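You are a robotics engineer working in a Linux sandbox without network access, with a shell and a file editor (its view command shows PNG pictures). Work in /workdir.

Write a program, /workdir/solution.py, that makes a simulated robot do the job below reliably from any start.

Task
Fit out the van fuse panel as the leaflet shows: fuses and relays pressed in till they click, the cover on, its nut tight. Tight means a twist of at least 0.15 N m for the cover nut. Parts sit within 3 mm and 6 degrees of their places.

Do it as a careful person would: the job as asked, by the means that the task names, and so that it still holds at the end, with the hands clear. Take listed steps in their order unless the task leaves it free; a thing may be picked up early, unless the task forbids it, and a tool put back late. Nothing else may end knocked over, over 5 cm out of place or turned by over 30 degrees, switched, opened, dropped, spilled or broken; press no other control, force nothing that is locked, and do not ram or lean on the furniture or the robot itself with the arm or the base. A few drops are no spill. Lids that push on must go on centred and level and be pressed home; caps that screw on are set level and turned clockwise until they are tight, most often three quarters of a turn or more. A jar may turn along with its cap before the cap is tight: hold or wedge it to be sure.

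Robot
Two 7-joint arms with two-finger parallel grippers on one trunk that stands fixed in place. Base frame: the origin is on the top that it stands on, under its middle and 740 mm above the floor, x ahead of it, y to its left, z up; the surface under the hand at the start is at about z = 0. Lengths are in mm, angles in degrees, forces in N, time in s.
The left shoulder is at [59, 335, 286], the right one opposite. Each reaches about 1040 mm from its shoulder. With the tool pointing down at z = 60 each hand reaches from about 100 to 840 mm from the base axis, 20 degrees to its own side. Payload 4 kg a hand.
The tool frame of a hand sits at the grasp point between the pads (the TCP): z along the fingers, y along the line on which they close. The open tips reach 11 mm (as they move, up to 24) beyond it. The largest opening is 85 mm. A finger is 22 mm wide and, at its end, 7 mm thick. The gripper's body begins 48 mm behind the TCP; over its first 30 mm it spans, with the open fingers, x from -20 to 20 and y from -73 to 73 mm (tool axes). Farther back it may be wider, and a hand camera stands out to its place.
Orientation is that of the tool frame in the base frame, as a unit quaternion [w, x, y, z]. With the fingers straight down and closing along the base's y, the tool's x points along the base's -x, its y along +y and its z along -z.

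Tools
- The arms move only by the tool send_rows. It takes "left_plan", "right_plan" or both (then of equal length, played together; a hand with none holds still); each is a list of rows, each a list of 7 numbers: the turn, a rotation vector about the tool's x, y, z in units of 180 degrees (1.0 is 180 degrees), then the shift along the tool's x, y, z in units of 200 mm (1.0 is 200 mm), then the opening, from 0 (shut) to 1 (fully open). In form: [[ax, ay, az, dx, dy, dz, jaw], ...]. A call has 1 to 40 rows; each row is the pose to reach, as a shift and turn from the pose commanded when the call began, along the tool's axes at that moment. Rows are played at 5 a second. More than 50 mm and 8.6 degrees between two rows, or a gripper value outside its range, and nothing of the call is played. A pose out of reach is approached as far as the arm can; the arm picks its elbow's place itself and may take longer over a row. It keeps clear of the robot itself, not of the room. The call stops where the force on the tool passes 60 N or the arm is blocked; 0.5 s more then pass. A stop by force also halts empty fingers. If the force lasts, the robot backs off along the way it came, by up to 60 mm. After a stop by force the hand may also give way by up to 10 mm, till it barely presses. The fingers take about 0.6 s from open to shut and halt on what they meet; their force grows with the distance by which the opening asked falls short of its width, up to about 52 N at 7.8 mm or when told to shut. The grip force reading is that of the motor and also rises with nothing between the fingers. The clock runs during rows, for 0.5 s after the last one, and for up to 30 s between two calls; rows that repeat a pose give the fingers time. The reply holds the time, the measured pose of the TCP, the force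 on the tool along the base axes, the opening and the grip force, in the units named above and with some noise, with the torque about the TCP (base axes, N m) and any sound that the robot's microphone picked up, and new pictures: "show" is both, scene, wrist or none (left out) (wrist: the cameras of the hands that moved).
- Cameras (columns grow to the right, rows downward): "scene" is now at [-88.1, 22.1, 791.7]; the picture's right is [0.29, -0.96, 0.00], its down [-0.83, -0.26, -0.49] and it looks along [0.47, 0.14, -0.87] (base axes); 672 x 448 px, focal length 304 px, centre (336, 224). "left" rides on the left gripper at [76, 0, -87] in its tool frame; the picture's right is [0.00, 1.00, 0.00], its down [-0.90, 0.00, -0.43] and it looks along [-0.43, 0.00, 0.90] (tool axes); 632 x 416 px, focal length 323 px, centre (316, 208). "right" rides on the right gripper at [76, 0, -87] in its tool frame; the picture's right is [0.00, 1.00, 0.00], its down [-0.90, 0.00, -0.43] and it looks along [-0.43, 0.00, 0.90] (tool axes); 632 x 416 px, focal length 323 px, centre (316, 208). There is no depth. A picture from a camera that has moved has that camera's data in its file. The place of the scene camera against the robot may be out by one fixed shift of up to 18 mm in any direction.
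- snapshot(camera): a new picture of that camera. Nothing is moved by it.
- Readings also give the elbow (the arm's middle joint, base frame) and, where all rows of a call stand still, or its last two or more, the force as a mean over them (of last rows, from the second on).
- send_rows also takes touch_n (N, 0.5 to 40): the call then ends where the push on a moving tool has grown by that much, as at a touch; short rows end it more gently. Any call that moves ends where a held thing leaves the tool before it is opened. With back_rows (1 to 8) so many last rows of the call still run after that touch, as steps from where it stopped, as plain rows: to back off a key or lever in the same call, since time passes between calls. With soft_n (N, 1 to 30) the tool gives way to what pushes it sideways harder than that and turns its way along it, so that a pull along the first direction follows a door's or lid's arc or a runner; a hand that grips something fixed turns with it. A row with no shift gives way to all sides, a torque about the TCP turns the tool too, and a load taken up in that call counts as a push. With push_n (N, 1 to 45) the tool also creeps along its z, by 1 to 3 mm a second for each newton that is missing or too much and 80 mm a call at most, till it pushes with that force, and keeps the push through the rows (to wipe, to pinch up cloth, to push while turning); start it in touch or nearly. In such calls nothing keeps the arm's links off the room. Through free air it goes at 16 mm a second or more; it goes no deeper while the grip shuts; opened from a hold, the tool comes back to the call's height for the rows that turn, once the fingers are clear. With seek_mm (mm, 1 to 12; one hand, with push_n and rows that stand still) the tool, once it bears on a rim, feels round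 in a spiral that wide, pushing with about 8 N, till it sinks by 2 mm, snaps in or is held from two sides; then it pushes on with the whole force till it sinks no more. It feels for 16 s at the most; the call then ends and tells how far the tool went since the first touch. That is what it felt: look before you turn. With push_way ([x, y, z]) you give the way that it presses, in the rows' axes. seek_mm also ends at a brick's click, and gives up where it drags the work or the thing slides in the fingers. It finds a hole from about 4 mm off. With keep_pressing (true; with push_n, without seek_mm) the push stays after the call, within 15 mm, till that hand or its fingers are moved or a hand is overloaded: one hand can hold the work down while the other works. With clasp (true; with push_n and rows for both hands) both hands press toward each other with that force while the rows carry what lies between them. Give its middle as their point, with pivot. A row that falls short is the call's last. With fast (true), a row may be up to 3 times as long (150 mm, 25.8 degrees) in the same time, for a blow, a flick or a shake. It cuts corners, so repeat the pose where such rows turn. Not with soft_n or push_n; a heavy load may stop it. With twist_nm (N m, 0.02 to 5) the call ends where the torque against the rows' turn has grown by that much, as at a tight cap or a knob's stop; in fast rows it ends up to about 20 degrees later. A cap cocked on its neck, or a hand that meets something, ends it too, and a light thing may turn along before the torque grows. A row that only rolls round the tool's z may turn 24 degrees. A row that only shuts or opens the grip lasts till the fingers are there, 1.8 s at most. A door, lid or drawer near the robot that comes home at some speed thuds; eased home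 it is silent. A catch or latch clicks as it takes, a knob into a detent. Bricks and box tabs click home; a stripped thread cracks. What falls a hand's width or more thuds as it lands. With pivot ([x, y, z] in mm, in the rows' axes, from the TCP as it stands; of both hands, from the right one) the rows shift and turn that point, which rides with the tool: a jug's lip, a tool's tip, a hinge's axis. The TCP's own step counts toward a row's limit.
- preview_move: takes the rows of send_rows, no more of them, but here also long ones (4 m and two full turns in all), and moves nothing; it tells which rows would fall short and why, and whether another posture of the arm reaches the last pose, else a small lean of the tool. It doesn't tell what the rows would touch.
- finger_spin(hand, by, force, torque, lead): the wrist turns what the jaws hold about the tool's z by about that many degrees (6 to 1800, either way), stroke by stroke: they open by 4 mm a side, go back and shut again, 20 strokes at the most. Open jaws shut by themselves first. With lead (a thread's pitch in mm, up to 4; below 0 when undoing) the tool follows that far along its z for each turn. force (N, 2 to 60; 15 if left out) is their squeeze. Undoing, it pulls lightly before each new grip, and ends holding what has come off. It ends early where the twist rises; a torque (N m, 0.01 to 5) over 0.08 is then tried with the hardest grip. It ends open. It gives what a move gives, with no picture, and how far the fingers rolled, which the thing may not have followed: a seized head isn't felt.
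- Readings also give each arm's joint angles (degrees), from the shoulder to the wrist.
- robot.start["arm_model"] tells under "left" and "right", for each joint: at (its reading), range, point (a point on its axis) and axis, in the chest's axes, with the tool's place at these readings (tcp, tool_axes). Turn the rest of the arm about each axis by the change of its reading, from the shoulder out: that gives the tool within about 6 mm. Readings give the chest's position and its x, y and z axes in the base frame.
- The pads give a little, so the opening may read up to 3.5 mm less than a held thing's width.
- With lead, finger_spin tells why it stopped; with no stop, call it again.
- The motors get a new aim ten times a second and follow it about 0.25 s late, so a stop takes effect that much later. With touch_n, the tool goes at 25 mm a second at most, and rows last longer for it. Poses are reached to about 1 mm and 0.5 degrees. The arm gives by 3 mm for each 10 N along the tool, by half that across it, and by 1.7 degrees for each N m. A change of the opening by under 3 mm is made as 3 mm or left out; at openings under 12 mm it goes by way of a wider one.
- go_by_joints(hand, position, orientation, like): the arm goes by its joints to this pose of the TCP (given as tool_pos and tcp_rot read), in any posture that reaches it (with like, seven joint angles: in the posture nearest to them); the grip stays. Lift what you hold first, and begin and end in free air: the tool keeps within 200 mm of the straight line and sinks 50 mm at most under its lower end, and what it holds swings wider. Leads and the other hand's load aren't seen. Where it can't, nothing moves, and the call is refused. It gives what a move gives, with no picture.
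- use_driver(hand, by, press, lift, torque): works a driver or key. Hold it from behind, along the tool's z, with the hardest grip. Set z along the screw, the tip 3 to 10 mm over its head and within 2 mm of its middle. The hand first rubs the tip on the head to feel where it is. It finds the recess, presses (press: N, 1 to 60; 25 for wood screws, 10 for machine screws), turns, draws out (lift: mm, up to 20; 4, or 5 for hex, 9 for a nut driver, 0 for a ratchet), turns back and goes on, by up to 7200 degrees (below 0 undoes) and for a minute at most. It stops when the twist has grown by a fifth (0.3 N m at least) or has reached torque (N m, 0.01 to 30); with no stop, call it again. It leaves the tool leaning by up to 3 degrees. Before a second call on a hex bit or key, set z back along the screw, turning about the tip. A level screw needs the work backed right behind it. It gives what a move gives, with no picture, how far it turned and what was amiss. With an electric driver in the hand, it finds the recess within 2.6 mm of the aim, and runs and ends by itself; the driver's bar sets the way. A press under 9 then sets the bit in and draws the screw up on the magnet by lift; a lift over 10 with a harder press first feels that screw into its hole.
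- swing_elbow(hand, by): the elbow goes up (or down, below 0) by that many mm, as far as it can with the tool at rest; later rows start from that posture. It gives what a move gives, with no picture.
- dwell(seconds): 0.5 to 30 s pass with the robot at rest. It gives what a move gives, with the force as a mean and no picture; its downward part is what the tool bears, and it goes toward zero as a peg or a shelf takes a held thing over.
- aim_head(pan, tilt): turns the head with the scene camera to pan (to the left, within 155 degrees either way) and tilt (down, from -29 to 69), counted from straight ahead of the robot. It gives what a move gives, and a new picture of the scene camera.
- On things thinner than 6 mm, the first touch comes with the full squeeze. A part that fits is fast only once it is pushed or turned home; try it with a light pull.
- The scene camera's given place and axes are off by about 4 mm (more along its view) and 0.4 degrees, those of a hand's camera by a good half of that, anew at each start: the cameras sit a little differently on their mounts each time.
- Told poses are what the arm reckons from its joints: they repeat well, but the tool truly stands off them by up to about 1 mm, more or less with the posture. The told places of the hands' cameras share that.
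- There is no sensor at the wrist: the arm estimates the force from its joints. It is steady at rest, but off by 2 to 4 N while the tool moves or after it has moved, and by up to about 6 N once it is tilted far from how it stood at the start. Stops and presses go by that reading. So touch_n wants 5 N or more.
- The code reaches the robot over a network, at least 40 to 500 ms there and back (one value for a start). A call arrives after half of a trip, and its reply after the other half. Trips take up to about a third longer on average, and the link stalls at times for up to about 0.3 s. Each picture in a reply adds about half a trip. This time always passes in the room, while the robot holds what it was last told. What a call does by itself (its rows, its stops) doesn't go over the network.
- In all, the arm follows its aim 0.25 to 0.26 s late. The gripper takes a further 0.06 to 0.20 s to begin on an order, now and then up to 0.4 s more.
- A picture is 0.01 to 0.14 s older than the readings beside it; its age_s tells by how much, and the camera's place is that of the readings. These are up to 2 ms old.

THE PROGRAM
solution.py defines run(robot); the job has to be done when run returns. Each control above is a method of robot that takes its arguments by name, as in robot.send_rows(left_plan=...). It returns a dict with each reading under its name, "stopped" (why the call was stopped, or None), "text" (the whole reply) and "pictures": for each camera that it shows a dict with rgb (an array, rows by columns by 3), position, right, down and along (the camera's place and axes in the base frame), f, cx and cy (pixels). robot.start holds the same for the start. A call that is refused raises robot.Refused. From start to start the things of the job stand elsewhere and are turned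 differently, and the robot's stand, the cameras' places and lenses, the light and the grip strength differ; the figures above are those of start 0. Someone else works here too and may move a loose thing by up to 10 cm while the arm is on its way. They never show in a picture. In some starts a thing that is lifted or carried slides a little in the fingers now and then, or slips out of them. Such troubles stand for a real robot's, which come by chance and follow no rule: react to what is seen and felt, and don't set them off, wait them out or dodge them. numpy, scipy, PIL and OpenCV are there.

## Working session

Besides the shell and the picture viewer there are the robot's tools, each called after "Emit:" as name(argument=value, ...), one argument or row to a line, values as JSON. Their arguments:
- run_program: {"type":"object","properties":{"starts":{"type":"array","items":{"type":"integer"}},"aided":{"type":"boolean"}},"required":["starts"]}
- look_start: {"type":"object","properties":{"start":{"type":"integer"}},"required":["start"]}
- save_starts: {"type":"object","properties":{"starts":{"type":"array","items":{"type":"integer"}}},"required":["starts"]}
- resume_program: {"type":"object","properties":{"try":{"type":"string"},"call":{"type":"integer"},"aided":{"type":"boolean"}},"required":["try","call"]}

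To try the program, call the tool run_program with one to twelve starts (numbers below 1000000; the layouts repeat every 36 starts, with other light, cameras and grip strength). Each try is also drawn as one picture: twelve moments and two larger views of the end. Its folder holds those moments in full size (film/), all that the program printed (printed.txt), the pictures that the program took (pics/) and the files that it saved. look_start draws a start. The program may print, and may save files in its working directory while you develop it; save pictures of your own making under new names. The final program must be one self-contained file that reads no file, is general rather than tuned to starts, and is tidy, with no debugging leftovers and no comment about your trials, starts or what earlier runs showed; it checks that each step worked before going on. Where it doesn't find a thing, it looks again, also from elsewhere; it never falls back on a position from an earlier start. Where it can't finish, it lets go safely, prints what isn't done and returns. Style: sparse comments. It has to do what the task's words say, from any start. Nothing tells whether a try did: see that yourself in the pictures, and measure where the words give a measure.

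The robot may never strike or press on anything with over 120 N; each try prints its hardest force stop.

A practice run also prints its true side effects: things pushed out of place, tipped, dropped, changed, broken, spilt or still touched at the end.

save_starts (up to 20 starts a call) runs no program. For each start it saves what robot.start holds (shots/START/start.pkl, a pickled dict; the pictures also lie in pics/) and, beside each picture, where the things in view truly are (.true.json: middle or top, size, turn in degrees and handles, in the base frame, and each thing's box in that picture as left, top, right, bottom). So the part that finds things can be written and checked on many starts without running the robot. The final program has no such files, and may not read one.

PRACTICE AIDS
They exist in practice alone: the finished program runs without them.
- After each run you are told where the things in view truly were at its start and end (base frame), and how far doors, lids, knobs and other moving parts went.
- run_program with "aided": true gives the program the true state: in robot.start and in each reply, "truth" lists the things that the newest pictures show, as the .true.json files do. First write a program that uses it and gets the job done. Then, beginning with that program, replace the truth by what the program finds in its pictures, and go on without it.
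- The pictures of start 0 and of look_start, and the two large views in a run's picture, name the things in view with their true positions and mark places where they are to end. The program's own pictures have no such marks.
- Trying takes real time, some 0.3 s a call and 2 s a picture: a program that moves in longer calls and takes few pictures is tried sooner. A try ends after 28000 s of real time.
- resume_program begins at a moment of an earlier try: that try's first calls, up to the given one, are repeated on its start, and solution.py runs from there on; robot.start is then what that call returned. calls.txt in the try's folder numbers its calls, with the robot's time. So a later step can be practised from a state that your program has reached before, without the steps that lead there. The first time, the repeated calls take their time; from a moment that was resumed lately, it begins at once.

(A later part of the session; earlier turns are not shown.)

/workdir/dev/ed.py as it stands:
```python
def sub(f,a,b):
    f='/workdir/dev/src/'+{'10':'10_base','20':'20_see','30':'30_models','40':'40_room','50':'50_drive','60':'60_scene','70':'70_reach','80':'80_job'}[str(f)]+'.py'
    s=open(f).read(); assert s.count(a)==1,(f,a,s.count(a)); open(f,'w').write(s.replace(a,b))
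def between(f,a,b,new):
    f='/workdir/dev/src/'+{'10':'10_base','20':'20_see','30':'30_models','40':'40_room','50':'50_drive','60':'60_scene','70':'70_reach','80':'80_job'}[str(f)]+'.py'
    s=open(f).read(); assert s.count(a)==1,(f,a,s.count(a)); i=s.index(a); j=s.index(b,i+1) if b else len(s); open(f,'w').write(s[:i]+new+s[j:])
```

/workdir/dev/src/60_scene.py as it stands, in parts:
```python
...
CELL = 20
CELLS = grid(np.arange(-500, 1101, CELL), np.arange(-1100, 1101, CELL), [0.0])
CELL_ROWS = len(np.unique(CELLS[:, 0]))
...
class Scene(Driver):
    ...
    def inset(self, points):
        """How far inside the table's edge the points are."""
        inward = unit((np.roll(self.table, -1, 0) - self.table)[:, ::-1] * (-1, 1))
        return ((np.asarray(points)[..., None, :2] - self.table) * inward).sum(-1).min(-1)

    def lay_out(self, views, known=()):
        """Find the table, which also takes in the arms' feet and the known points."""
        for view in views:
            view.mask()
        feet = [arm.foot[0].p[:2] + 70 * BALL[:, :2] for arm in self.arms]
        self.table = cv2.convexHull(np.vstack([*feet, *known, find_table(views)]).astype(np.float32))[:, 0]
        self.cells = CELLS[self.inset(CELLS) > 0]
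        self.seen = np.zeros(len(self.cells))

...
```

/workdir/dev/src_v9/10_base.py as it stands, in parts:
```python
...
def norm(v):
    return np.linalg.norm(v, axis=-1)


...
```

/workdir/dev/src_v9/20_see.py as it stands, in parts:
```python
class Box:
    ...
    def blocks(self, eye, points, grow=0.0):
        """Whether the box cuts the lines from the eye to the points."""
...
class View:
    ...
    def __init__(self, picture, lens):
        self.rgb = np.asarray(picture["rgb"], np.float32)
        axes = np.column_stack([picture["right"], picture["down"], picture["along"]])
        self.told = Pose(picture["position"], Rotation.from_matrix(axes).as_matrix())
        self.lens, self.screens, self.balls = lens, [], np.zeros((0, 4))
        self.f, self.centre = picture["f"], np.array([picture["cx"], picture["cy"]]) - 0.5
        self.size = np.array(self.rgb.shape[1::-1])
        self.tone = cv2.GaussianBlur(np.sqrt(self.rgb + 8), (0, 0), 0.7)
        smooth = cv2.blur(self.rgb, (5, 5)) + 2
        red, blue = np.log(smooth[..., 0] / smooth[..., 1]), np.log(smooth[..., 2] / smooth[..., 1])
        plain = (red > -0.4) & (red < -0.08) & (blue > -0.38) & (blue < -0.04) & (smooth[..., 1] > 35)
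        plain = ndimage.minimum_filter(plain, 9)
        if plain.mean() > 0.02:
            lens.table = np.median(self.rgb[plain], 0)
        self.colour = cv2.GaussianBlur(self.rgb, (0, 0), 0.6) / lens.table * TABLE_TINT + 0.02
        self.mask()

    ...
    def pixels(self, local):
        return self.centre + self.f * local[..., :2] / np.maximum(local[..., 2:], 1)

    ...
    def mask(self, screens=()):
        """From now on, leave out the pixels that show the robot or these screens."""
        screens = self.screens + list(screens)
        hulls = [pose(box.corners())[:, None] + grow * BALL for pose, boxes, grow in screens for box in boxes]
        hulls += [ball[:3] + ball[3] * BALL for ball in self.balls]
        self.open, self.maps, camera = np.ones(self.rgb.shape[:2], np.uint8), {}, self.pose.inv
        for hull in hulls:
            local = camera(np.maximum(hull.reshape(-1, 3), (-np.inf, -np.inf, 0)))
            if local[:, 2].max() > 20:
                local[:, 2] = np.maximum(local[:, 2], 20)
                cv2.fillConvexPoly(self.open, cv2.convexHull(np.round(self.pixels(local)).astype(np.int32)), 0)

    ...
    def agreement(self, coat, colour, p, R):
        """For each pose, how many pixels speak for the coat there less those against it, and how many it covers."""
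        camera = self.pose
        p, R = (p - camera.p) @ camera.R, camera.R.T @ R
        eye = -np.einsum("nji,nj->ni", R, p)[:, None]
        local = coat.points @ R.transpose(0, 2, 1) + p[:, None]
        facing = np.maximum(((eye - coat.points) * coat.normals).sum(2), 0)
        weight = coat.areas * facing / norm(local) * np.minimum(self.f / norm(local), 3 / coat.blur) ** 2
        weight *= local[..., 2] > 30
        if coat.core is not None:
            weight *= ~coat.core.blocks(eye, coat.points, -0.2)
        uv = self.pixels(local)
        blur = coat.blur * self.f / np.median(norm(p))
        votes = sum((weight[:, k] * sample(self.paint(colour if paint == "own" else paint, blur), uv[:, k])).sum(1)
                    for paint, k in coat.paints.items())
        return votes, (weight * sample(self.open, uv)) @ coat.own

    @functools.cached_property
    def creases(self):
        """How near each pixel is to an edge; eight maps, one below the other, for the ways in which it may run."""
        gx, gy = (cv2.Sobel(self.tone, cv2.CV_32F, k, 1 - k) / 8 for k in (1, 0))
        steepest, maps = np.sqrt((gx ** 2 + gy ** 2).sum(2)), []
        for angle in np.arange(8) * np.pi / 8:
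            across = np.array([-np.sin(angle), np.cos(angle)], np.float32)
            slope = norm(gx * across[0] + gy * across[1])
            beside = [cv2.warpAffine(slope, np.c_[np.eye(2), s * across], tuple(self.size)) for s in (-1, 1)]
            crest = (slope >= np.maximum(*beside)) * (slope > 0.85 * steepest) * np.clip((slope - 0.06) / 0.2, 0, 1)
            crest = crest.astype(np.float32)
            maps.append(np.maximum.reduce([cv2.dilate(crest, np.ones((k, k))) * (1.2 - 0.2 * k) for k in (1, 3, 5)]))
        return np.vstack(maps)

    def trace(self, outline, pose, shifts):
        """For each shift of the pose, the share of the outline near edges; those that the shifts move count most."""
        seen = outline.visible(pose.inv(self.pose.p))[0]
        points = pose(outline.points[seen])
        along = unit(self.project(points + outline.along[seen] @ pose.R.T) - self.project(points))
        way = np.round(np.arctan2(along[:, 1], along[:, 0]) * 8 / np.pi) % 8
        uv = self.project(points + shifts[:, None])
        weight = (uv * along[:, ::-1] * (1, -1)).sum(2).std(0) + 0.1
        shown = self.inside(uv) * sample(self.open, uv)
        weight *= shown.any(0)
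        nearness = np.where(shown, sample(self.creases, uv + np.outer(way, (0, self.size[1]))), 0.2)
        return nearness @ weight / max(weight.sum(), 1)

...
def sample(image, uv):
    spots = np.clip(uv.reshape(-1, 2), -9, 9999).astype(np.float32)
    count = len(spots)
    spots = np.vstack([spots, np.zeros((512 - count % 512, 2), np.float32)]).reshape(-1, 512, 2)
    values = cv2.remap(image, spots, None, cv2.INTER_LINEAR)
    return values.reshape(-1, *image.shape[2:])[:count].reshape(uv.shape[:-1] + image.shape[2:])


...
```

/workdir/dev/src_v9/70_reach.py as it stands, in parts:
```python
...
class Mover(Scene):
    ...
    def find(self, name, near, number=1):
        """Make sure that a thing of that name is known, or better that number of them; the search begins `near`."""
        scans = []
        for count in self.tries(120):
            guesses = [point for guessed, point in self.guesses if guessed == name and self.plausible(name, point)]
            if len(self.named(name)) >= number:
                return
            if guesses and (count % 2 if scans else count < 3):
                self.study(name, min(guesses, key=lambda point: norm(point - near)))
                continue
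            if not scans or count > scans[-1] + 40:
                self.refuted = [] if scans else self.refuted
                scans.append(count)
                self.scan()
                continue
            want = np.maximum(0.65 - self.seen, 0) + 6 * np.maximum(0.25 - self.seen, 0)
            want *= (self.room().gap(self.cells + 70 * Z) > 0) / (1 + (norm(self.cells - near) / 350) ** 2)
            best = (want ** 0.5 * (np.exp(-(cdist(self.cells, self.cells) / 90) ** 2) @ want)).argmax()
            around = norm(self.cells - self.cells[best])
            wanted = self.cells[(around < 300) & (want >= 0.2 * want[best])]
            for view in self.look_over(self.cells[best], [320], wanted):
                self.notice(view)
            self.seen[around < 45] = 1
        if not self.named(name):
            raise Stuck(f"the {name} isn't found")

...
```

Emit:
run_program(
  starts=[144,145,148,149,150,151,152,153,155,156,157,158],
  aided=false,
)

```text
start 144: the program ran to its end; ended at 1092 s after 399 calls; force stops 0; side effects: none; picture: runs/053_start144/film.png
truly, at the start (base frame, mm): fuse cover middle [272.0, 27.0, 18.0], turned 23.0 degrees; yellow fuse middle [366.0, 484.0, 5.0], turned -174.0 degrees; green fuse middle [619.0, 725.0, 5.0], turned 1.0 degrees; yellow fuse middle [322.0, 428.0, 5.0], turned -40.0 degrees; orange fuse middle [662.0, 531.0, 5.0], turned -143.0 degrees; red fuse middle [459.0, 554.0, 5.0], turned -91.0 degrees; blue fuse middle [696.0, 457.0, 5.0], turned 5.0 degrees; plug-in relay middle [418.0, 152.0, 14.0], turned -33.0 degrees; plug-in relay middle [18.0, 193.0, 14.0], turned -52.0 degrees; cover nut middle [435.0, 644.0, 7.0], turned -64.0 degrees; leaflet middle [556.0, -14.0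, 133.0], turned -146.0 degrees; brown fuse middle [537.0, 523.0, 20.0], turned -135.0 degrees; fuse holder middle [537.0, 523.0, 8.0], turned -135.0 degrees; relay holder middle [106.0, 92.0, 8.0], turned -135.0 degrees
truly, at the end (base frame, mm): fuse cover middle [315.0, 251.0, 44.0], turned 45.0 degrees; yellow fuse middle [365.0, 302.0, 34.0], turned 45.0 degrees; green fuse middle [348.0, 285.0, 34.0], turned -135.0 degrees; yellow fuse middle [331.0, 268.0, 34.0], turned 45.0 degrees; orange fuse middle [297.0, 234.0, 34.0], turned 45.0 degrees; red fuse middle [280.0, 217.0, 34.0], turned 45.0 degrees; blue fuse middle [263.0, 200.0, 34.0], turned 45.0 degrees; plug-in relay middle [395.0, 330.0, 37.0], turned -135.0 degrees; plug-in relay middle [236.0, 171.0, 37.0], turned 45.0 degrees; cover nut middle [315.0, 251.0, 69.0], turned -139.0 degrees; brown fuse middle [537.0, 523.0, 20.0], turned -135.0 degrees; fuse holder middle [537.0, 523.0, 8.0], turned -135.0 degrees
something fell from the left hand; trying again
the orange fuse has slipped; trying again
The panel is fitted out.

start 145: the program did not end by itself; ended at 79 s after 39 calls; force stops 0; side effects: none; picture: runs/053_start145/film.png
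truly, at the start (base frame, mm): fuse cover middle [329.0, -279.0, 18.0], turned -91.0 degrees; yellow fuse middle [327.0, -82.0, 5.0], turned -147.0 degrees; green fuse middle [316.0, 183.0, 5.0], turned 134.0 degrees; orange fuse middle [294.0, 277.0, 5.0], turned 33.0 degrees; red fuse middle [348.0, -1.0, 5.0], turned 127.0 degrees; blue fuse middle [237.0, 192.0, 5.0], turned 70.0 degrees; plug-in relay middle [265.0, -191.0, 18.0], turned 1.0 degrees; plug-in relay middle [250.0, -368.0, 14.0], turned 32.0 degrees; cover nut middle [75.0, 254.0, 7.0], turned -40.0 degrees; leaflet middle [536.0, -124.0, 133.0], turned -99.0 degrees; brown fuse middle [160.0, 200.0, 20.0], turned -90.0 degrees; fuse holder middle [160.0, 200.0, 8.0], turned -90.0 degrees
truly, at the end (base frame, mm): fuse cover middle [329.0, -279.0, 18.0], turned -91.0 degrees; yellow fuse middle [327.0, -82.0, 5.0], turned -147.0 degrees; green fuse middle [316.0, 183.0, 5.0], turned 134.0 degrees; yellow fuse middle [85.0, 2.0, 5.0], turned 158.0 degrees; orange fuse middle [294.0, 277.0, 5.0], turned 33.0 degrees; red fuse middle [348.0, -1.0, 5.0], turned 127.0 degrees; blue fuse middle [237.0, 192.0, 5.0], turned 70.0 degrees; plug-in relay middle [265.0, -191.0, 18.0], turned 1.0 degrees; plug-in relay middle [250.0, -368.0, 14.0], turned 32.0 degrees; cover nut middle [75.0, 254.0, 7.0], turned -40.0 degrees; brown fuse middle [160.0, 200.0, 20.0], turned -90.0 degrees; fuse holder middle [160.0, 200.0, 8.0], turned -90.0 degrees; leaflet middle [536.0, -124.0, 133.0], turned -99.0 degrees; relay holder middle [160.0, -410.0, 8.0], turned -90.0 degrees

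start 148: the program ran to its end; ended at 1217 s after 392 calls; force stops 0; side effects: none; picture: runs/053_start148/film.png
truly, at the start (base frame, mm): fuse cover middle [467.0, 124.0, 18.0], turned -134.0 degrees; yellow fuse middle [421.0, 236.0, 5.0], turned 142.0 degrees; green fuse middle [711.0, 482.0, 5.0], turned -125.0 degrees; yellow fuse middle [525.0, 334.0, 5.0], turned -130.0 degrees; orange fuse middle [625.0, 293.0, 5.0], turned 38.0 degrees; red fuse middle [736.0, 587.0, 5.0], turned 129.0 degrees; blue fuse middle [578.0, 450.0, 5.0], turned 40.0 degrees; plug-in relay middle [193.0, 290.0, 14.0], turned 158.0 degrees; plug-in relay middle [322.0, 136.0, 14.0], turned -32.0 degrees; cover nut middle [624.0, 725.0, 7.0], turned -91.0 degrees; brown fuse middle [537.0, 523.0, 20.0], turned -135.0 degrees; fuse holder middle [537.0, 523.0, 8.0], turned -135.0 degrees; leaflet middle [649.0, 25.0, 133.0], turned -131.0 degrees
truly, at the end (base frame, mm): fuse cover middle [315.0, 252.0, 44.0], turned -135.0 degrees; yellow fuse middle [366.0, 302.0, 34.0], turned -135.0 degrees; green fuse middle [348.0, 285.0, 34.0], turned 45.0 degrees; yellow fuse middle [331.0, 268.0, 34.0], turned 45.0 degrees; orange fuse middle [297.0, 234.0, 34.0], turned 45.0 degrees; red fuse middle [280.0, 217.0, 34.0], turned -135.0 degrees; blue fuse middle [263.0, 200.0, 34.0], turned 45.0 degrees; plug-in relay middle [236.0, 171.0, 37.0], turned 45.0 degrees; plug-in relay middle [395.0, 330.0, 37.0], turned -135.0 degrees; cover nut middle [315.0, 251.0, 69.0], turned -27.0 degrees; brown fuse middle [537.0, 523.0, 20.0], turned -135.0 degrees; fuse holder middle [537.0, 523.0, 8.0], turned -135.0 degrees
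the nut wasn't where the fingers went; trying again
The panel is fitted out.

start 149: the program ran to its end; ended at 1097 s after 430 calls; force stops 0; side effects: none; picture: runs/053_start149/film.png
truly, at the start (base frame, mm): fuse cover middle [298.0, -140.0, 18.0], turned 15.0 degrees; yellow fuse middle [832.0, 162.0, 5.0], turned 116.0 degrees; green fuse middle [761.0, -40.0, 5.0], turned -18.0 degrees; yellow fuse middle [567.0, 195.0, 5.0], turned -165.0 degrees; orange fuse middle [390.0, 286.0, 5.0], turned 162.0 degrees; red fuse middle [256.0, 198.0, 5.0], turned -33.0 degrees; blue fuse middle [547.0, -34.0, 5.0], turned -20.0 degrees; plug-in relay middle [76.0, -115.0, 14.0], turned 96.0 degrees; plug-in relay middle [2.0, 235.0, 14.0], turned 96.0 degrees; cover nut middle [613.0, -75.0, 7.0], turned 89.0 degrees; brown fuse middle [650.0, 90.0, 20.0], turned -180.0 degrees; leaflet middle [412.0, -344.0, 133.0], turned 180.0 degrees; fuse holder middle [650.0, 90.0, 8.0], turned -180.0 degrees
truly, at the end (base frame, mm): fuse cover middle [299.0, 55.0, 44.0], turned 0.0 degrees; yellow fuse middle [324.0, 56.0, 34.0], turned 180.0 degrees; green fuse middle [348.0, 55.0, 34.0], turned 0.0 degrees; yellow fuse middle [372.0, 55.0, 34.0], turned 180.0 degrees; orange fuse middle [276.0, 56.0, 34.0], turned -180.0 degrees; red fuse middle [252.0, 55.0, 34.0], turned -180.0 degrees; blue fuse middle [228.0, 55.0, 34.0], turned 180.0 degrees; plug-in relay middle [412.0, 56.0, 37.0], turned -180.0 degrees; plug-in relay middle [188.0, 54.0, 37.0], turned -180.0 degrees; cover nut middle [300.0, 55.0, 69.0], turned -102.0 degrees; leaflet middle [412.0, -344.0, 133.0], turned 180.0 degrees; brown fuse middle [650.0, 90.0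, 20.0], turned -180.0 degrees; fuse holder middle [650.0, 90.0, 8.0], turned -180.0 degrees
the yellow fuse wasn't where the fingers went; trying again
no way for the right arm; trying again
something fell from the left hand; trying again
the right arm took another posture; trying again
the right arm took another posture; trying again
The panel is fitted out.

start 150: the program ran to its end; ended at 1086 s after 341 calls; force stops 0; side effects: none; picture: runs/053_start150/film.png
truly, at the start (base frame, mm): fuse cover middle [362.0, -155.0, 18.0], turned 95.0 degrees; yellow fuse middle [115.0, -35.0, 5.0], turned 95.0 degrees; green fuse middle [445.0, 10.0, 5.0], turned -36.0 degrees; yellow fuse middle [411.0, 276.0, 5.0], turned 132.0 degrees; orange fuse middle [316.0, 299.0, 5.0], turned -92.0 degrees; red fuse middle [272.0, 63.0, 5.0], turned -122.0 degrees; blue fuse middle [284.0, 135.0, 5.0], turned 145.0 degrees; plug-in relay middle [286.0, -565.0, 14.0], turned -160.0 degrees; plug-in relay middle [371.0, -378.0, 14.0], turned -166.0 degrees; cover nut middle [450.0, 125.0, 7.0], turned -73.0 degrees; leaflet middle [611.0, -103.0, 133.0], turned -90.0 degrees; brown fuse middle [210.0, 150.0, 20.0], turned -90.0 degrees; fuse holder middle [210.0, 150.0, 8.0], turned -90.0 degrees; relay holder middle [210.0, -460.0, 8.0], turned -90.0 degrees
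truly, at the end (base frame, mm): fuse cover middle [245.0, -201.0, 44.0], turned 90.0 degrees; yellow fuse middle [245.0, -176.0, 34.0], turned -90.0 degrees; green fuse middle [245.0, -152.0, 34.0], turned -90.0 degrees; yellow fuse middle [245.0, -128.0, 34.0], turned -90.0 degrees; orange fuse middle [245.0, -224.0, 34.0], turned 90.0 degrees; red fuse middle [245.0, -248.0, 34.0], turned 90.0 degrees; blue fuse middle [245.0, -272.0, 34.0], turned 90.0 degrees; plug-in relay middle [246.0, -312.0, 37.0], turned -90.0 degrees; plug-in relay middle [245.0, -88.0, 37.0], turned 90.0 degrees; cover nut middle [245.0, -200.0, 69.0], turned -130.0 degrees; relay holder middle [210.0, -460.0, 8.0], turned -90.0 degrees
The panel is fitted out.

start 151: the program ran to its end; ended at 917 s after 337 calls; force stops 0; side effects: none; picture: runs/053_start151/film.png
truly, at the start (base frame, mm): fuse cover middle [259.0, -63.0, 18.0], turned 169.0 degrees; yellow fuse middle [713.0, 195.0, 5.0], turned 111.0 degrees; green fuse middle [780.0, 168.0, 5.0], turned 74.0 degrees; yellow fuse middle [735.0, -124.0, 5.0], turned 26.0 degrees; orange fuse middle [606.0, 180.0, 5.0], turned -63.0 degrees; red fuse middle [316.0, 181.0, 5.0], turned 85.0 degrees; blue fuse middle [468.0, 189.0, 5.0], turned 18.0 degrees; plug-in relay middle [242.0, 207.0, 14.0], turned 78.0 degrees; plug-in relay middle [178.0, 204.0, 14.0], turned -144.0 degrees; cover nut middle [576.0, -86.0, 7.0], turned -94.0 degrees; brown fuse middle [650.0, 90.0, 20.0], turned -180.0 degrees; leaflet middle [366.0, -330.0, 133.0], turned -175.0 degrees; fuse holder middle [650.0, 90.0, 8.0], turned -180.0 degrees
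truly, at the end (base frame, mm): fuse cover middle [299.0, 55.0, 44.0], turned 180.0 degrees; yellow fuse middle [324.0, 55.0, 34.0], turned 0.0 degrees; green fuse middle [348.0, 55.0, 34.0], turned 0.0 degrees; yellow fuse middle [372.0, 54.0, 34.0], turned -180.0 degrees; orange fuse middle [276.0, 55.0, 34.0], turned 0.0 degrees; red fuse middle [252.0, 55.0, 34.0], turned -180.0 degrees; blue fuse middle [228.0, 55.0, 34.0], turned 0.0 degrees; plug-in relay middle [188.0, 54.0, 37.0], turned -180.0 degrees; plug-in relay middle [412.0, 54.0, 38.0], turned -180.0 degrees; cover nut middle [300.0, 55.0, 69.0], turned -71.0 degrees; leaflet middle [366.0, -330.0, 133.0], turned -175.0 degrees; brown fuse middle [650.0, 90.0, 20.0], turned -180.0 degrees; fuse holder middle [650.0, 90.0, 8.0], turned -180.0 degrees
The panel is fitted out.

start 152: the program ran to its end; ended at 3509 s after 1210 calls; force stops 0; side effects: none; picture: runs/053_start152/film.png
truly, at the start (base frame, mm): fuse cover middle [292.0, -193.0, 18.0], turned -88.0 degrees; yellow fuse middle [331.0, 172.0, 5.0], turned -174.0 degrees; green fuse middle [309.0, 30.0, 5.0], turned -85.0 degrees; yellow fuse middle [57.0, -175.0, 5.0], turned -32.0 degrees; orange fuse middle [290.0, 113.0, 5.0], turned 151.0 degrees; red fuse middle [38.0, 101.0, 5.0], turned -86.0 degrees; blue fuse middle [100.0, -105.0, 5.0], turned 158.0 degrees; plug-in relay middle [82.0, -517.0, 14.0], turned 132.0 degrees; plug-in relay middle [371.0, -399.0, 14.0], turned -9.0 degrees; cover nut middle [374.0, 5.0, 7.0], turned -62.0 degrees; leaflet middle [538.0, -26.0, 133.0], turned -85.0 degrees; relay holder middle [160.0, -410.0, 8.0], turned -90.0 degrees
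truly, at the end (base frame, mm): fuse cover middle [195.0, -150.0, 44.0], turned -90.0 degrees; yellow fuse middle [196.0, -126.0, 34.0], turned 90.0 degrees; green fuse middle [195.0, -102.0, 34.0], turned 90.0 degrees; yellow fuse middle [195.0, -78.0, 34.0], turned -90.0 degrees; orange fuse middle [195.0, -174.0, 34.0], turned 90.0 degrees; red fuse middle [195.0, -198.0, 34.0], turned -90.0 degrees; blue fuse middle [195.0, -222.0, 34.0], turned -90.0 degrees; plug-in relay middle [196.0, -262.0, 37.0], turned -90.0 degrees; plug-in relay middle [194.0, -38.0, 37.0], turned -90.0 degrees; cover nut middle [195.0, -150.0, 69.0], turned -95.0 degrees; relay holder middle [160.0, -410.0, 8.0], turned -90.0 degrees
there is no way to take the blue fuse; trying again
something fell from the right hand; trying again
The panel is fitted out.

start 153: the program ran to its end; ended at 1276 s after 433 calls; force stops 0; side effects: none; picture: runs/053_start153/film.png
truly, at the start (base frame, mm): fuse cover middle [342.0, 3.0, 18.0], turned 50.0 degrees; yellow fuse middle [554.0, 669.0, 5.0], turned 87.0 degrees; green fuse middle [639.0, 377.0, 5.0], turned 170.0 degrees; yellow fuse middle [343.0, 164.0, 5.0], turned 159.0 degrees; orange fuse middle [523.0, 292.0, 5.0], turned -121.0 degrees; red fuse middle [256.0, 424.0, 5.0], turned 131.0 degrees; blue fuse middle [420.0, 442.0, 5.0], turned -37.0 degrees; plug-in relay middle [249.0, 43.0, 14.0], turned 39.0 degrees; plug-in relay middle [160.0, 3.0, 14.0], turned -55.0 degrees; cover nut middle [469.0, 157.0, 7.0], turned 171.0 degrees; leaflet middle [564.0, -1.0, 133.0], turned -133.0 degrees; brown fuse middle [537.0, 523.0, 20.0], turned -135.0 degrees; fuse holder middle [537.0, 523.0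, 8.0], turned -135.0 degrees; relay holder middle [106.0, 92.0, 8.0], turned -135.0 degrees
truly, at the end (base frame, mm): fuse cover middle [316.0, 251.0, 44.0], turned 45.0 degrees; yellow fuse middle [365.0, 302.0, 34.0], turned 45.0 degrees; green fuse middle [348.0, 285.0, 34.0], turned 45.0 degrees; yellow fuse middle [331.0, 268.0, 34.0], turned 45.0 degrees; orange fuse middle [297.0, 234.0, 34.0], turned -135.0 degrees; red fuse middle [280.0, 217.0, 34.0], turned 45.0 degrees; blue fuse middle [263.0, 200.0, 34.0], turned 45.0 degrees; plug-in relay middle [395.0, 330.0, 37.0], turned -135.0 degrees; plug-in relay middle [235.0, 173.0, 37.0], turned 45.0 degrees; cover nut middle [315.0, 251.0, 69.0], turned 147.0 degrees; brown fuse middle [537.0, 523.0, 20.0], turned -135.0 degrees; fuse holder middle [537.0, 523.0, 8.0], turned -135.0 degrees
the right arm took another posture; trying again
The panel is fitted out.

start 155: the program ran to its end; ended at 1109 s after 354 calls; force stops 0; side effects: none; picture: runs/053_start155/film.png
truly, at the start (base frame, mm): fuse cover middle [411.0, -454.0, 18.0], turned -108.0 degrees; yellow fuse middle [353.0, 285.0, 5.0], turned 136.0 degrees; green fuse middle [62.0, 105.0, 5.0], turned 68.0 degrees; yellow fuse middle [370.0, -193.0, 5.0], turned -2.0 degrees; orange fuse middle [248.0, 282.0, 5.0], turned -70.0 degrees; red fuse middle [432.0, -133.0, 5.0], turned 32.0 degrees; blue fuse middle [148.0, 106.0, 5.0], turned 111.0 degrees; plug-in relay middle [132.0, -240.0, 14.0], turned 172.0 degrees; cover nut middle [117.0, -129.0, 7.0], turned 137.0 degrees; leaflet middle [626.0, -157.0, 133.0], turned -94.0 degrees; brown fuse middle [210.0, 100.0, 20.0], turned -90.0 degrees
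truly, at the end (base frame, mm): fuse cover middle [245.0, -250.0, 44.0], turned 90.0 degrees; yellow fuse middle [245.0, -226.0, 34.0], turned 90.0 degrees; green fuse middle [245.0, -202.0, 34.0], turned 90.0 degrees; yellow fuse middle [245.0, -178.0, 34.0], turned -90.0 degrees; orange fuse middle [245.0, -274.0, 34.0], turned 90.0 degrees; red fuse middle [245.0, -298.0, 34.0], turned 90.0 degrees; blue fuse middle [245.0, -322.0, 34.0], turned 90.0 degrees; plug-in relay middle [246.0, -362.0, 37.0], turned -90.0 degrees; plug-in relay middle [246.0, -138.0, 37.0], turned -90.0 degrees; cover nut middle [245.0, -250.0, 69.0], turned 152.0 degrees; relay holder middle [210.0, -510.0, 8.0], turned -90.0 degrees
the left arm took another posture; trying again
The panel is fitted out.

start 156: the program ran to its end; ended at 1159 s after 432 calls; force stops 0; side effects: none; picture: runs/053_start156/film.png
truly, at the start (base frame, mm): fuse cover middle [405.0, 168.0, 18.0], turned 38.0 degrees; yellow fuse middle [244.0, 417.0, 5.0], turned -23.0 degrees; green fuse middle [346.0, 522.0, 5.0], turned -111.0 degrees; yellow fuse middle [587.0, 329.0, 5.0], turned 7.0 degrees; orange fuse middle [516.0, 726.0, 5.0], turned -11.0 degrees; red fuse middle [654.0, 513.0, 5.0], turned -9.0 degrees; blue fuse middle [304.0, 386.0, 5.0], turned -162.0 degrees; plug-in relay middle [230.0, 341.0, 14.0], turned -148.0 degrees; plug-in relay middle [222.0, 33.0, 14.0], turned 142.0 degrees; cover nut middle [564.0, 215.0, 7.0], turned -42.0 degrees; brown fuse middle [537.0, 523.0, 20.0], turned -135.0 degrees; fuse holder middle [537.0, 523.0, 8.0], turned -135.0 degrees; leaflet middle [627.0, 36.0, 133.0], turned -132.0 degrees
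truly, at the end (base frame, mm): fuse cover middle [315.0, 251.0, 44.0], turned 45.0 degrees; yellow fuse middle [331.0, 268.0, 34.0], turned 45.0 degrees; green fuse middle [348.0, 285.0, 34.0], turned 45.0 degrees; yellow fuse middle [366.0, 302.0, 34.0], turned 45.0 degrees; orange fuse middle [297.0, 234.0, 34.0], turned -135.0 degrees; red fuse middle [280.0, 217.0, 34.0], turned 45.0 degrees; blue fuse middle [263.0, 200.0, 34.0], turned -135.0 degrees; plug-in relay middle [395.0, 330.0, 37.0], turned -135.0 degrees; plug-in relay middle [235.0, 173.0, 37.0], turned 45.0 degrees; cover nut middle [315.0, 251.0, 69.0], turned -95.0 degrees; brown fuse middle [537.0, 523.0, 20.0], turned -135.0 degrees; fuse holder middle [537.0, 523.0, 8.0], turned -135.0 degrees
the orange fuse wasn't where the fingers went; trying again
something fell from the left hand; trying again
The panel is fitted out.

start 157: the program ran to its end; ended at 1147 s after 409 calls; force stops 0; side effects: none; picture: runs/053_start157/film.png
truly, at the start (base frame, mm): fuse cover middle [362.0, 66.0, 18.0], turned -137.0 degrees; yellow fuse middle [532.0, 365.0, 5.0], turned -171.0 degrees; green fuse middle [676.0, 710.0, 5.0], turned -58.0 degrees; yellow fuse middle [636.0, 397.0, 5.0], turned 12.0 degrees; orange fuse middle [663.0, 509.0, 5.0], turned 64.0 degrees; red fuse middle [606.0, 490.0, 5.0], turned 46.0 degrees; blue fuse middle [405.0, 516.0, 5.0], turned -122.0 degrees; plug-in relay middle [135.0, 246.0, 14.0], turned -48.0 degrees; plug-in relay middle [206.0, 283.0, 14.0], turned 38.0 degrees; cover nut middle [593.0, 306.0, 7.0], turned -151.0 degrees; brown fuse middle [537.0, 523.0, 20.0], turned -135.0 degrees; fuse holder middle [537.0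, 523.0, 8.0], turned -135.0 degrees; leaflet middle [532.0, -27.0, 133.0], turned -133.0 degrees
truly, at the end (base frame, mm): fuse cover middle [315.0, 251.0, 44.0], turned -135.0 degrees; yellow fuse middle [365.0, 302.0, 34.0], turned 45.0 degrees; green fuse middle [348.0, 285.0, 34.0], turned -135.0 degrees; yellow fuse middle [331.0, 268.0, 34.0], turned 45.0 degrees; orange fuse middle [297.0, 234.0, 34.0], turned 45.0 degrees; red fuse middle [280.0, 217.0, 34.0], turned 45.0 degrees; blue fuse middle [263.0, 200.0, 34.0], turned -135.0 degrees; plug-in relay middle [236.0, 171.0, 37.0], turned -135.0 degrees; plug-in relay middle [395.0, 330.0, 37.0], turned -135.0 degrees; cover nut middle [315.0, 251.0, 69.0], turned 146.0 degrees; brown fuse middle [537.0, 523.0, 20.0], turned -135.0 degrees; fuse holder middle [537.0, 523.0, 8.0], turned -135.0 degrees
something fell from the right hand; trying again
the orange fuse wasn't where the fingers went; trying again
the right arm took another posture; trying again
The panel is fitted out.

start 158: the program ran to its end; ended at 1404 s after 466 calls; force stops 0; side effects: none; picture: runs/053_start158/film.png
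truly, at the start (base frame, mm): fuse cover middle [453.0, 188.0, 18.0], turned -138.0 degrees; yellow fuse middle [309.0, 392.0, 5.0], turned 6.0 degrees; green fuse middle [598.0, 723.0, 5.0], turned -3.0 degrees; yellow fuse middle [576.0, 350.0, 5.0], turned 84.0 degrees; orange fuse middle [341.0, 476.0, 5.0], turned -46.0 degrees; red fuse middle [229.0, 383.0, 5.0], turned 165.0 degrees; blue fuse middle [485.0, 579.0, 5.0], turned 106.0 degrees; plug-in relay middle [237.0, 10.0, 14.0], turned -54.0 degrees; plug-in relay middle [176.0, 253.0, 14.0], turned 27.0 degrees; cover nut middle [625.0, 449.0, 7.0], turned -125.0 degrees; brown fuse middle [537.0, 523.0, 20.0], turned -135.0 degrees; fuse holder middle [537.0, 523.0, 8.0], turned -135.0 degrees; leaflet middle [646.0, 104.0, 133.0], turned -128.0 degrees; relay holder middle [106.0, 92.0, 8.0], turned -135.0 degrees
truly, at the end (base frame, mm): fuse cover middle [314.0, 251.0, 44.0], turned -135.0 degrees; yellow fuse middle [332.0, 268.0, 34.0], turned 45.0 degrees; green fuse middle [348.0, 285.0, 34.0], turned 45.0 degrees; yellow fuse middle [365.0, 302.0, 34.0], turned 45.0 degrees; orange fuse middle [297.0, 234.0, 34.0], turned 45.0 degrees; red fuse middle [280.0, 217.0, 34.0], turned 45.0 degrees; blue fuse middle [263.0, 200.0, 34.0], turned 45.0 degrees; plug-in relay middle [395.0, 330.0, 37.0], turned -135.0 degrees; plug-in relay middle [236.0, 171.0, 37.0], turned -135.0 degrees; cover nut middle [315.0, 251.0, 69.0], turned 163.0 degrees; brown fuse middle [537.0, 523.0, 20.0], turned -135.0 degrees; fuse holder middle [537.0, 523.0, 8.0], turned -135.0 degrees
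something fell from the right hand; trying again
something fell from the left hand; trying again
something fell from the left hand; trying again
something fell from the left hand; trying again
something fell from the left hand; trying again
The panel is fitted out.
```

```bash
cd /workdir/runs; ls -la --time-style=full-iso 053_start145 053_start145/pics | cut -c24-; cat 053_start145/printed.txt; cat 053_start145/calls.txt | tr '\n' ';'; ls -ld --time-style=full-iso 053_*; cmp /workdir/solution.py /workdir/dev/final_v3.py; free -m; ps aux --sort=-%cpu | head -5 | cut -c1-200
```

```text
ent    4096 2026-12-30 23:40:44.115877110 +0000 .
ent    4096 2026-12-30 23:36:36.863866681 +0000 ..
ent     852 1970-01-01 00:00:00.000000000 +0000 calls.txt
ent    4096 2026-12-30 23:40:43.731877094 +0000 film
ent 1493174 1970-01-01 00:00:00.000000000 +0000 film.png
ent    4096 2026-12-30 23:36:51.714386494 +0000 pics
ent       0 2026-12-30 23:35:50.449643115 +0000 printed.txt
ent  113297 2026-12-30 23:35:47.921391616 +0000 solution.py



t   4096 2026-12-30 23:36:51.714386494 +0000 .
t   4096 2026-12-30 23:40:44.115877110 +0000 ..
t    193 1970-01-01 00:00:00.000000000 +0000 000_left.json
t 332046 1970-01-01 00:00:00.000000000 +0000 000_left.png
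t    195 1970-01-01 00:00:00.000000000 +0000 000_right.json
t 342661 1970-01-01 00:00:00.000000000 +0000 000_right.png
t    194 1970-01-01 00:00:00.000000000 +0000 000_scene.json
t 400941 1970-01-01 00:00:00.000000000 +0000 000_scene.png
t    194 1970-01-01 00:00:00.000000000 +0000 026_left.json
t 327140 1970-01-01 00:00:00.000000000 +0000 026_left.png
t    194 1970-01-01 00:00:00.000000000 +0000 029_left.json
t 330383 1970-01-01 00:00:00.000000000 +0000 029_left.png
t    192 1970-01-01 00:00:00.000000000 +0000 032_left.json
t 337824 1970-01-01 00:00:00.000000000 +0000 032_left.png
t    195 1970-01-01 00:00:00.000000000 +0000 042_right.json
t 326968 1970-01-01 00:00:00.000000000 +0000 042_right.png
t    196 1970-01-01 00:00:00.000000000 +0000 045_right.json
t 340442 1970-01-01 00:00:00.000000000 +0000 045_right.png
t    195 1970-01-01 00:00:00.000000000 +0000 048_right.json
t 351175 1970-01-01 00:00:00.000000000 +0000 048_right.png
t    195 1970-01-01 00:00:00.000000000 +0000 049_scene.json
t 403816 1970-01-01 00:00:00.000000000 +0000 049_scene.png
1 3.7 s go_by_joints;2 4.5 s go_by_joints;3 5.4 s go_by_joints;4 6.3 s go_by_joints;5 7.2 s go_by_joints;6 8.0 s go_by_joints;7 8.9 s go_by_joints;8 9.8 s go_by_joints;9 10.7 s go_by_joints;10 11.6 s go_by_joints;11 12.5 s go_by_joints;12 13.4 s go_by_joints;13 14.2 s go_by_joints;14 15.1 s go_by_joints;15 16.0 s go_by_joints;16 16.9 s go_by_joints;17 17.8 s go_by_joints;18 18.6 s go_by_joints;19 20.0 s go_by_joints;20 22.6 s go_by_joints;21 23.9 s go_by_joints;22 24.0 s snapshot;23 38.3 s go_by_joints;24 38.4 s snapshot;25 46.3 s go_by_joints;26 46.4 s snapshot;27 51.0 s go_by_joints;28 52.1 s go_by_joints;29 53.8 s go_by_joints;30 55.9 s go_by_joints;31 58.0 s go_by_joints;32 60.3 s go_by_joints;33 61.3 s go_by_joints;34 61.4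 s snapshot;35 73.4 s go_by_joints;36 73.5 s snapshot;37 79.0 s go_by_joints;38 79.1 s snapshot;39 79.3 s snapshot;drwxr-xr-x 4 agent agent 4096 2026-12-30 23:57:16.915918985 +0000 053_start144
drwxr-xr-x 4 agent agent 4096 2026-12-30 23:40:44.115877110 +0000 053_start145
drwxr-xr-x 4 agent agent 4096 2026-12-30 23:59:42.235925114 +0000 053_start148
drwxr-xr-x 4 agent agent 4096 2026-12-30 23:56:17.639916485 +0000 053_start149
drwxr-xr-x 4 agent agent 4096 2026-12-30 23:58:10.315921237 +0000 053_start150
drwxr-xr-x 4 agent agent 4096 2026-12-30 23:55:34.883914681 +0000 053_start151
drwxr-xr-x 4 agent agent 4096 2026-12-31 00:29:22.152000188 +0000 053_start152
drwxr-xr-x 4 agent agent 4096 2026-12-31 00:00:03.211925999 +0000 053_start153
drwxr-xr-x 4 agent agent 4096 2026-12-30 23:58:36.039922322 +0000 053_start155
drwxr-xr-x 4 agent agent 4096 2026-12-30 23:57:39.667919944 +0000 053_start156
drwxr-xr-x 4 agent agent 4096 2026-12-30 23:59:21.207924227 +0000 053_start157
drwxr-xr-x 4 agent agent 4096 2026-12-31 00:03:15.307934101 +0000 053_start158
               total        used        free      shared  buff/cache   available
Mem:            3984         306        3750          13         104        3678
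Swap:              0           0           0
USER       PID %CPU %MEM    VSZ   RSS TTY      STAT START   TIME COMMAND
root         1  0.4  0.3  67312 15516 ?        S<Ll Dec29   7:52 /process_api --firecracker-init --addr 0.0.0.0:2024 --max-ws-buffer-size 32768 --block-local-connections --log-vsock-port 5002 --contro
root     15586  0.3  0.0      0     0 ?        I    Dec30   0:13 [kdamond.0]
root     18487  0.0  0.0      0     0 ?        I    00:16   0:00 [kworker/0:1-mm_percpu_wq]
```

View /workdir/runs/053_start145/film.png

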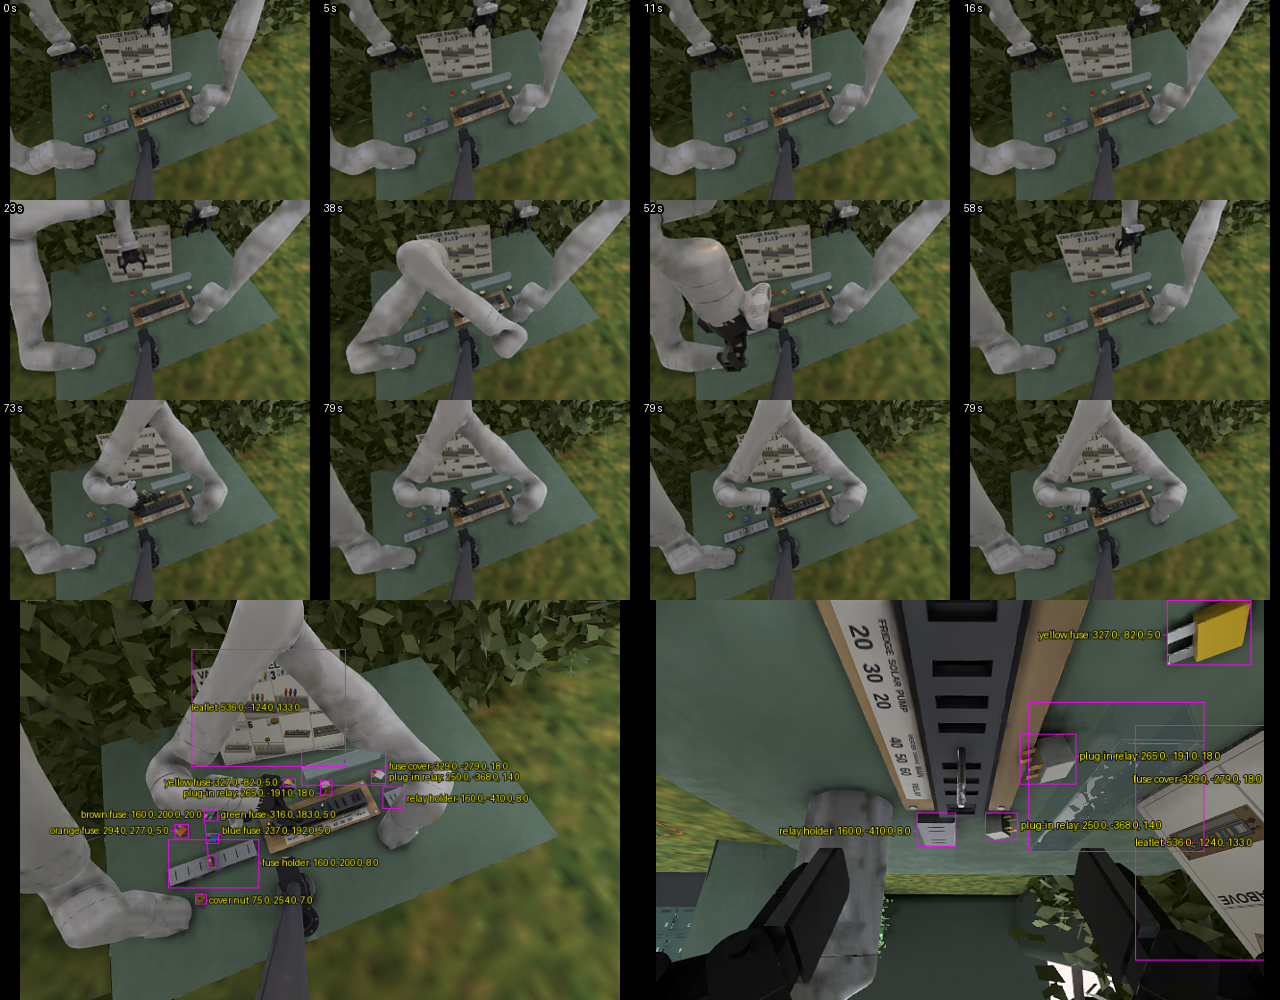

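```bash
cd /workdir/dev; export OMP_NUM_THREADS=1 OPENBLAS_NUM_THREADS=1; grep -n "\.rgb" src/*.py; cat > e.py <<'E'
from ed import *
sub(20,'''        self.rgb = np.asarray(picture["rgb"], np.float32)
''','''        rgb = np.asarray(picture["rgb"], np.float32)
''')
sub(20,'self.size = np.array(self.rgb.shape[1::-1])','self.size = np.array(rgb.shape[1::-1])')
sub(20,'np.sqrt(self.rgb + 8)','np.sqrt(rgb + 8)')
sub(20,'cv2.blur(self.rgb,','cv2.blur(rgb,')
sub(20,'np.median(self.rgb[plain], 0)','np.median(rgb[plain], 0)')
sub(20,'cv2.GaussianBlur(self.rgb,','cv2.GaussianBlur(rgb,')
sub(20,'np.ones(self.rgb.shape[:2], np.uint8)','np.ones(self.size[::-1], np.uint8)')
between(20,'''        camera = self.pose
        p, R = (p - camera.p)''','''    @functools.cached_property''','''        camera, results = self.pose, []
        p, R = (p - camera.p) @ camera.R, camera.R.T @ R
        blur, batches = coat.blur * self.f / np.median(norm(p)), 1 + len(p) * len(coat.points) // 50000
        for p, R in zip(np.array_split(p, batches), np.array_split(R, batches)):
            eye = -np.einsum("nji,nj->ni", R, p)[:, None]
            local = coat.points @ R.transpose(0, 2, 1) + p[:, None]
            facing = np.maximum(((eye - coat.points) * coat.normals).sum(2), 0)
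            weight = coat.areas * facing / norm(local) * np.minimum(self.f / norm(local), 3 / coat.blur) ** 2
            weight *= local[..., 2] > 30
            if coat.core is not None:
                weight *= ~coat.core.blocks(eye, coat.points, -0.2)
            uv = self.pixels(local)
            votes = sum((weight[:, k] * sample(self.paint(colour if paint == "own" else paint, blur), uv[:, k])).sum(1)
                        for paint, k in coat.paints.items())
            results.append((votes, (weight * sample(self.open, uv)) @ coat.own))
        return np.hstack(results)

''')
sub(20,'''            crest = crest.astype(np.float32)
            maps.append(np.maximum.reduce([cv2.dilate(crest, np.ones((k, k))) * (1.2 - 0.2 * k) for k in (1, 3, 5)]))
''','''            rings = [cv2.dilate(np.float32(crest), np.ones((k, k))) * (1.2 - 0.2 * k) for k in (1, 3, 5)]
            maps.append(np.uint8(255 * np.maximum.reduce(rings) + 0.4))
''')
sub(20,'np.outer(way, (0, self.size[1]))), 0.2)','np.outer(way, (0, self.size[1]))) / 255, 0.2)')
sub(70,'''            best = (want ** 0.5 * (np.exp(-(cdist(self.cells, self.cells) / 90) ** 2) @ want)).argmax()
''','''            best = (want ** 0.5 * self.blurred(want, 64)).argmax()
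''')
sub(60,'''    def lay_out(self, views, known=()):''','''    def blurred(self, values, mm):
        """Values on the table's cells, each mixed with those round it."""
        inside, field = self.inset(CELLS) > 0, np.zeros(len(CELLS))
        field[inside] = values
        return ndimage.gaussian_filter(field.reshape(CELL_ROWS, -1), mm / CELL, mode="constant").ravel()[inside]

    def lay_out(self, views, known=()):''')
E
python3 e.py; python3 t34.py 047_start110; grep -n "cdist" src/*.py
```

```text
src/20_see.py:110:        self.rgb = np.asarray(picture["rgb"], np.float32)
src/20_see.py:115:        self.size = np.array(self.rgb.shape[1::-1])
src/20_see.py:116:        self.tone = cv2.GaussianBlur(np.sqrt(self.rgb + 8), (0, 0), 0.7)
src/20_see.py:117:        smooth = cv2.blur(self.rgb, (5, 5)) + 2
src/20_see.py:122:            lens.table = np.median(self.rgb[plain], 0)
src/20_see.py:123:        self.colour = cv2.GaussianBlur(self.rgb, (0, 0), 0.6) / lens.table * TABLE_TINT + 0.02
src/20_see.py:153:        self.open, self.maps, camera = np.ones(self.rgb.shape[:2], np.uint8), {}, self.pose.inv
imports 83
views 193
lay_out                now 8 peak 19 rss 194 maxrss 200 0.0s
chart panel            now 30 peak 36 rss 199 maxrss 200 0.4s
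chart leaflet          now 20 peak 34 rss 199 maxrss 200 0.9s
chart fuse holder      now 31 peak 55 rss 214 maxrss 224 0.3s
chart relay holder     now 27 peak 53 rss 215 maxrss 224 0.3s
chart cover            now 23 peak 36 rss 216 maxrss 224 0.3s
calibrate              now 76 peak 88 rss 239 maxrss 250 21.0s
lay_out                now 29 peak 76 rss 224 maxrss 250 0.1s
chart leaflet          now 74 peak 80 rss 243 maxrss 250 3.3s
chart fuse holder      now 128 peak 152 rss 309 maxrss 317 1.3s
chart relay holder     now 87 peak 129 rss 309 maxrss 317 1.1s
chart cover            now 93 peak 97 rss 309 maxrss 317 1.4s
notice 0               now 91 peak 109 rss 309 maxrss 317 0.8s
notice 1               now 94 peak 113 rss 309 maxrss 317 0.9s
notice 2               now 94 peak 114 rss 309 maxrss 317 0.6s
notice 3               now 92 peak 112 rss 309 maxrss 317 0.8s
notice 4               now 87 peak 110 rss 309 maxrss 317 0.8s
notice 5               now 85 peak 105 rss 309 maxrss 317 0.9s
notice 6               now 81 peak 101 rss 309 maxrss 317 1.1s
notice 7               now 77 peak 98 rss 309 maxrss 317 1.0s
notice 8               now 75 peak 97 rss 309 maxrss 317 0.8s
notice 9               now 72 peak 91 rss 309 maxrss 317 0.8s
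[('panel', [314.5, 251.2, -0.0]), ('leaflet', [670.5, 95.5, 0.0]), ('fuse holder', [537.0, 522.9, 0.0]), ('relay holder', [107.2, 93.7, 0.0]), ('cover', [198.8, -12.3, 0.0]), ('red fuse', [570.7, 358.0, 4.4]), ('orange fuse', [309.3, 408.7, 4.4]), ('nut', [477.0, 243.8, 7.0]), ('relay', [64.7, 201.2, 14.0]), ('relay', [157.2, 281.5, 14.0]), ('blue fuse', [646.9, 549.7, 4.4]), ('yellow fuse', [521.0, 679.7, 4.4]), ('green fuse', [657.5, 368.0, 4.4]), ('yellow fuse', [729.0, 441.8, 4.4])]
lying                  now 87 peak 92 rss 310 maxrss 317 1.5s
fallen                 now 98 peak 107 rss 310 maxrss 317 8.2s
plan_pick              now 98 peak 100 rss 310 maxrss 317 1.1s
route                  now 98 peak 99 rss 310 maxrss 317 0.0s
meeting                now 98 peak 114 rss 310 maxrss 317 0.6s
park                   now 98 peak 107 rss 310 maxrss 317 1.0s
look_at                now 98 peak 108 rss 310 maxrss 317 0.5s
cells 2526
src/10_base.py:15:from scipy.spatial.distance import cdist
src/80_job.py:334:        reach = cdist(self.cells, [a.foot[0].p * (1, 1, 0) for a in self.free])
```

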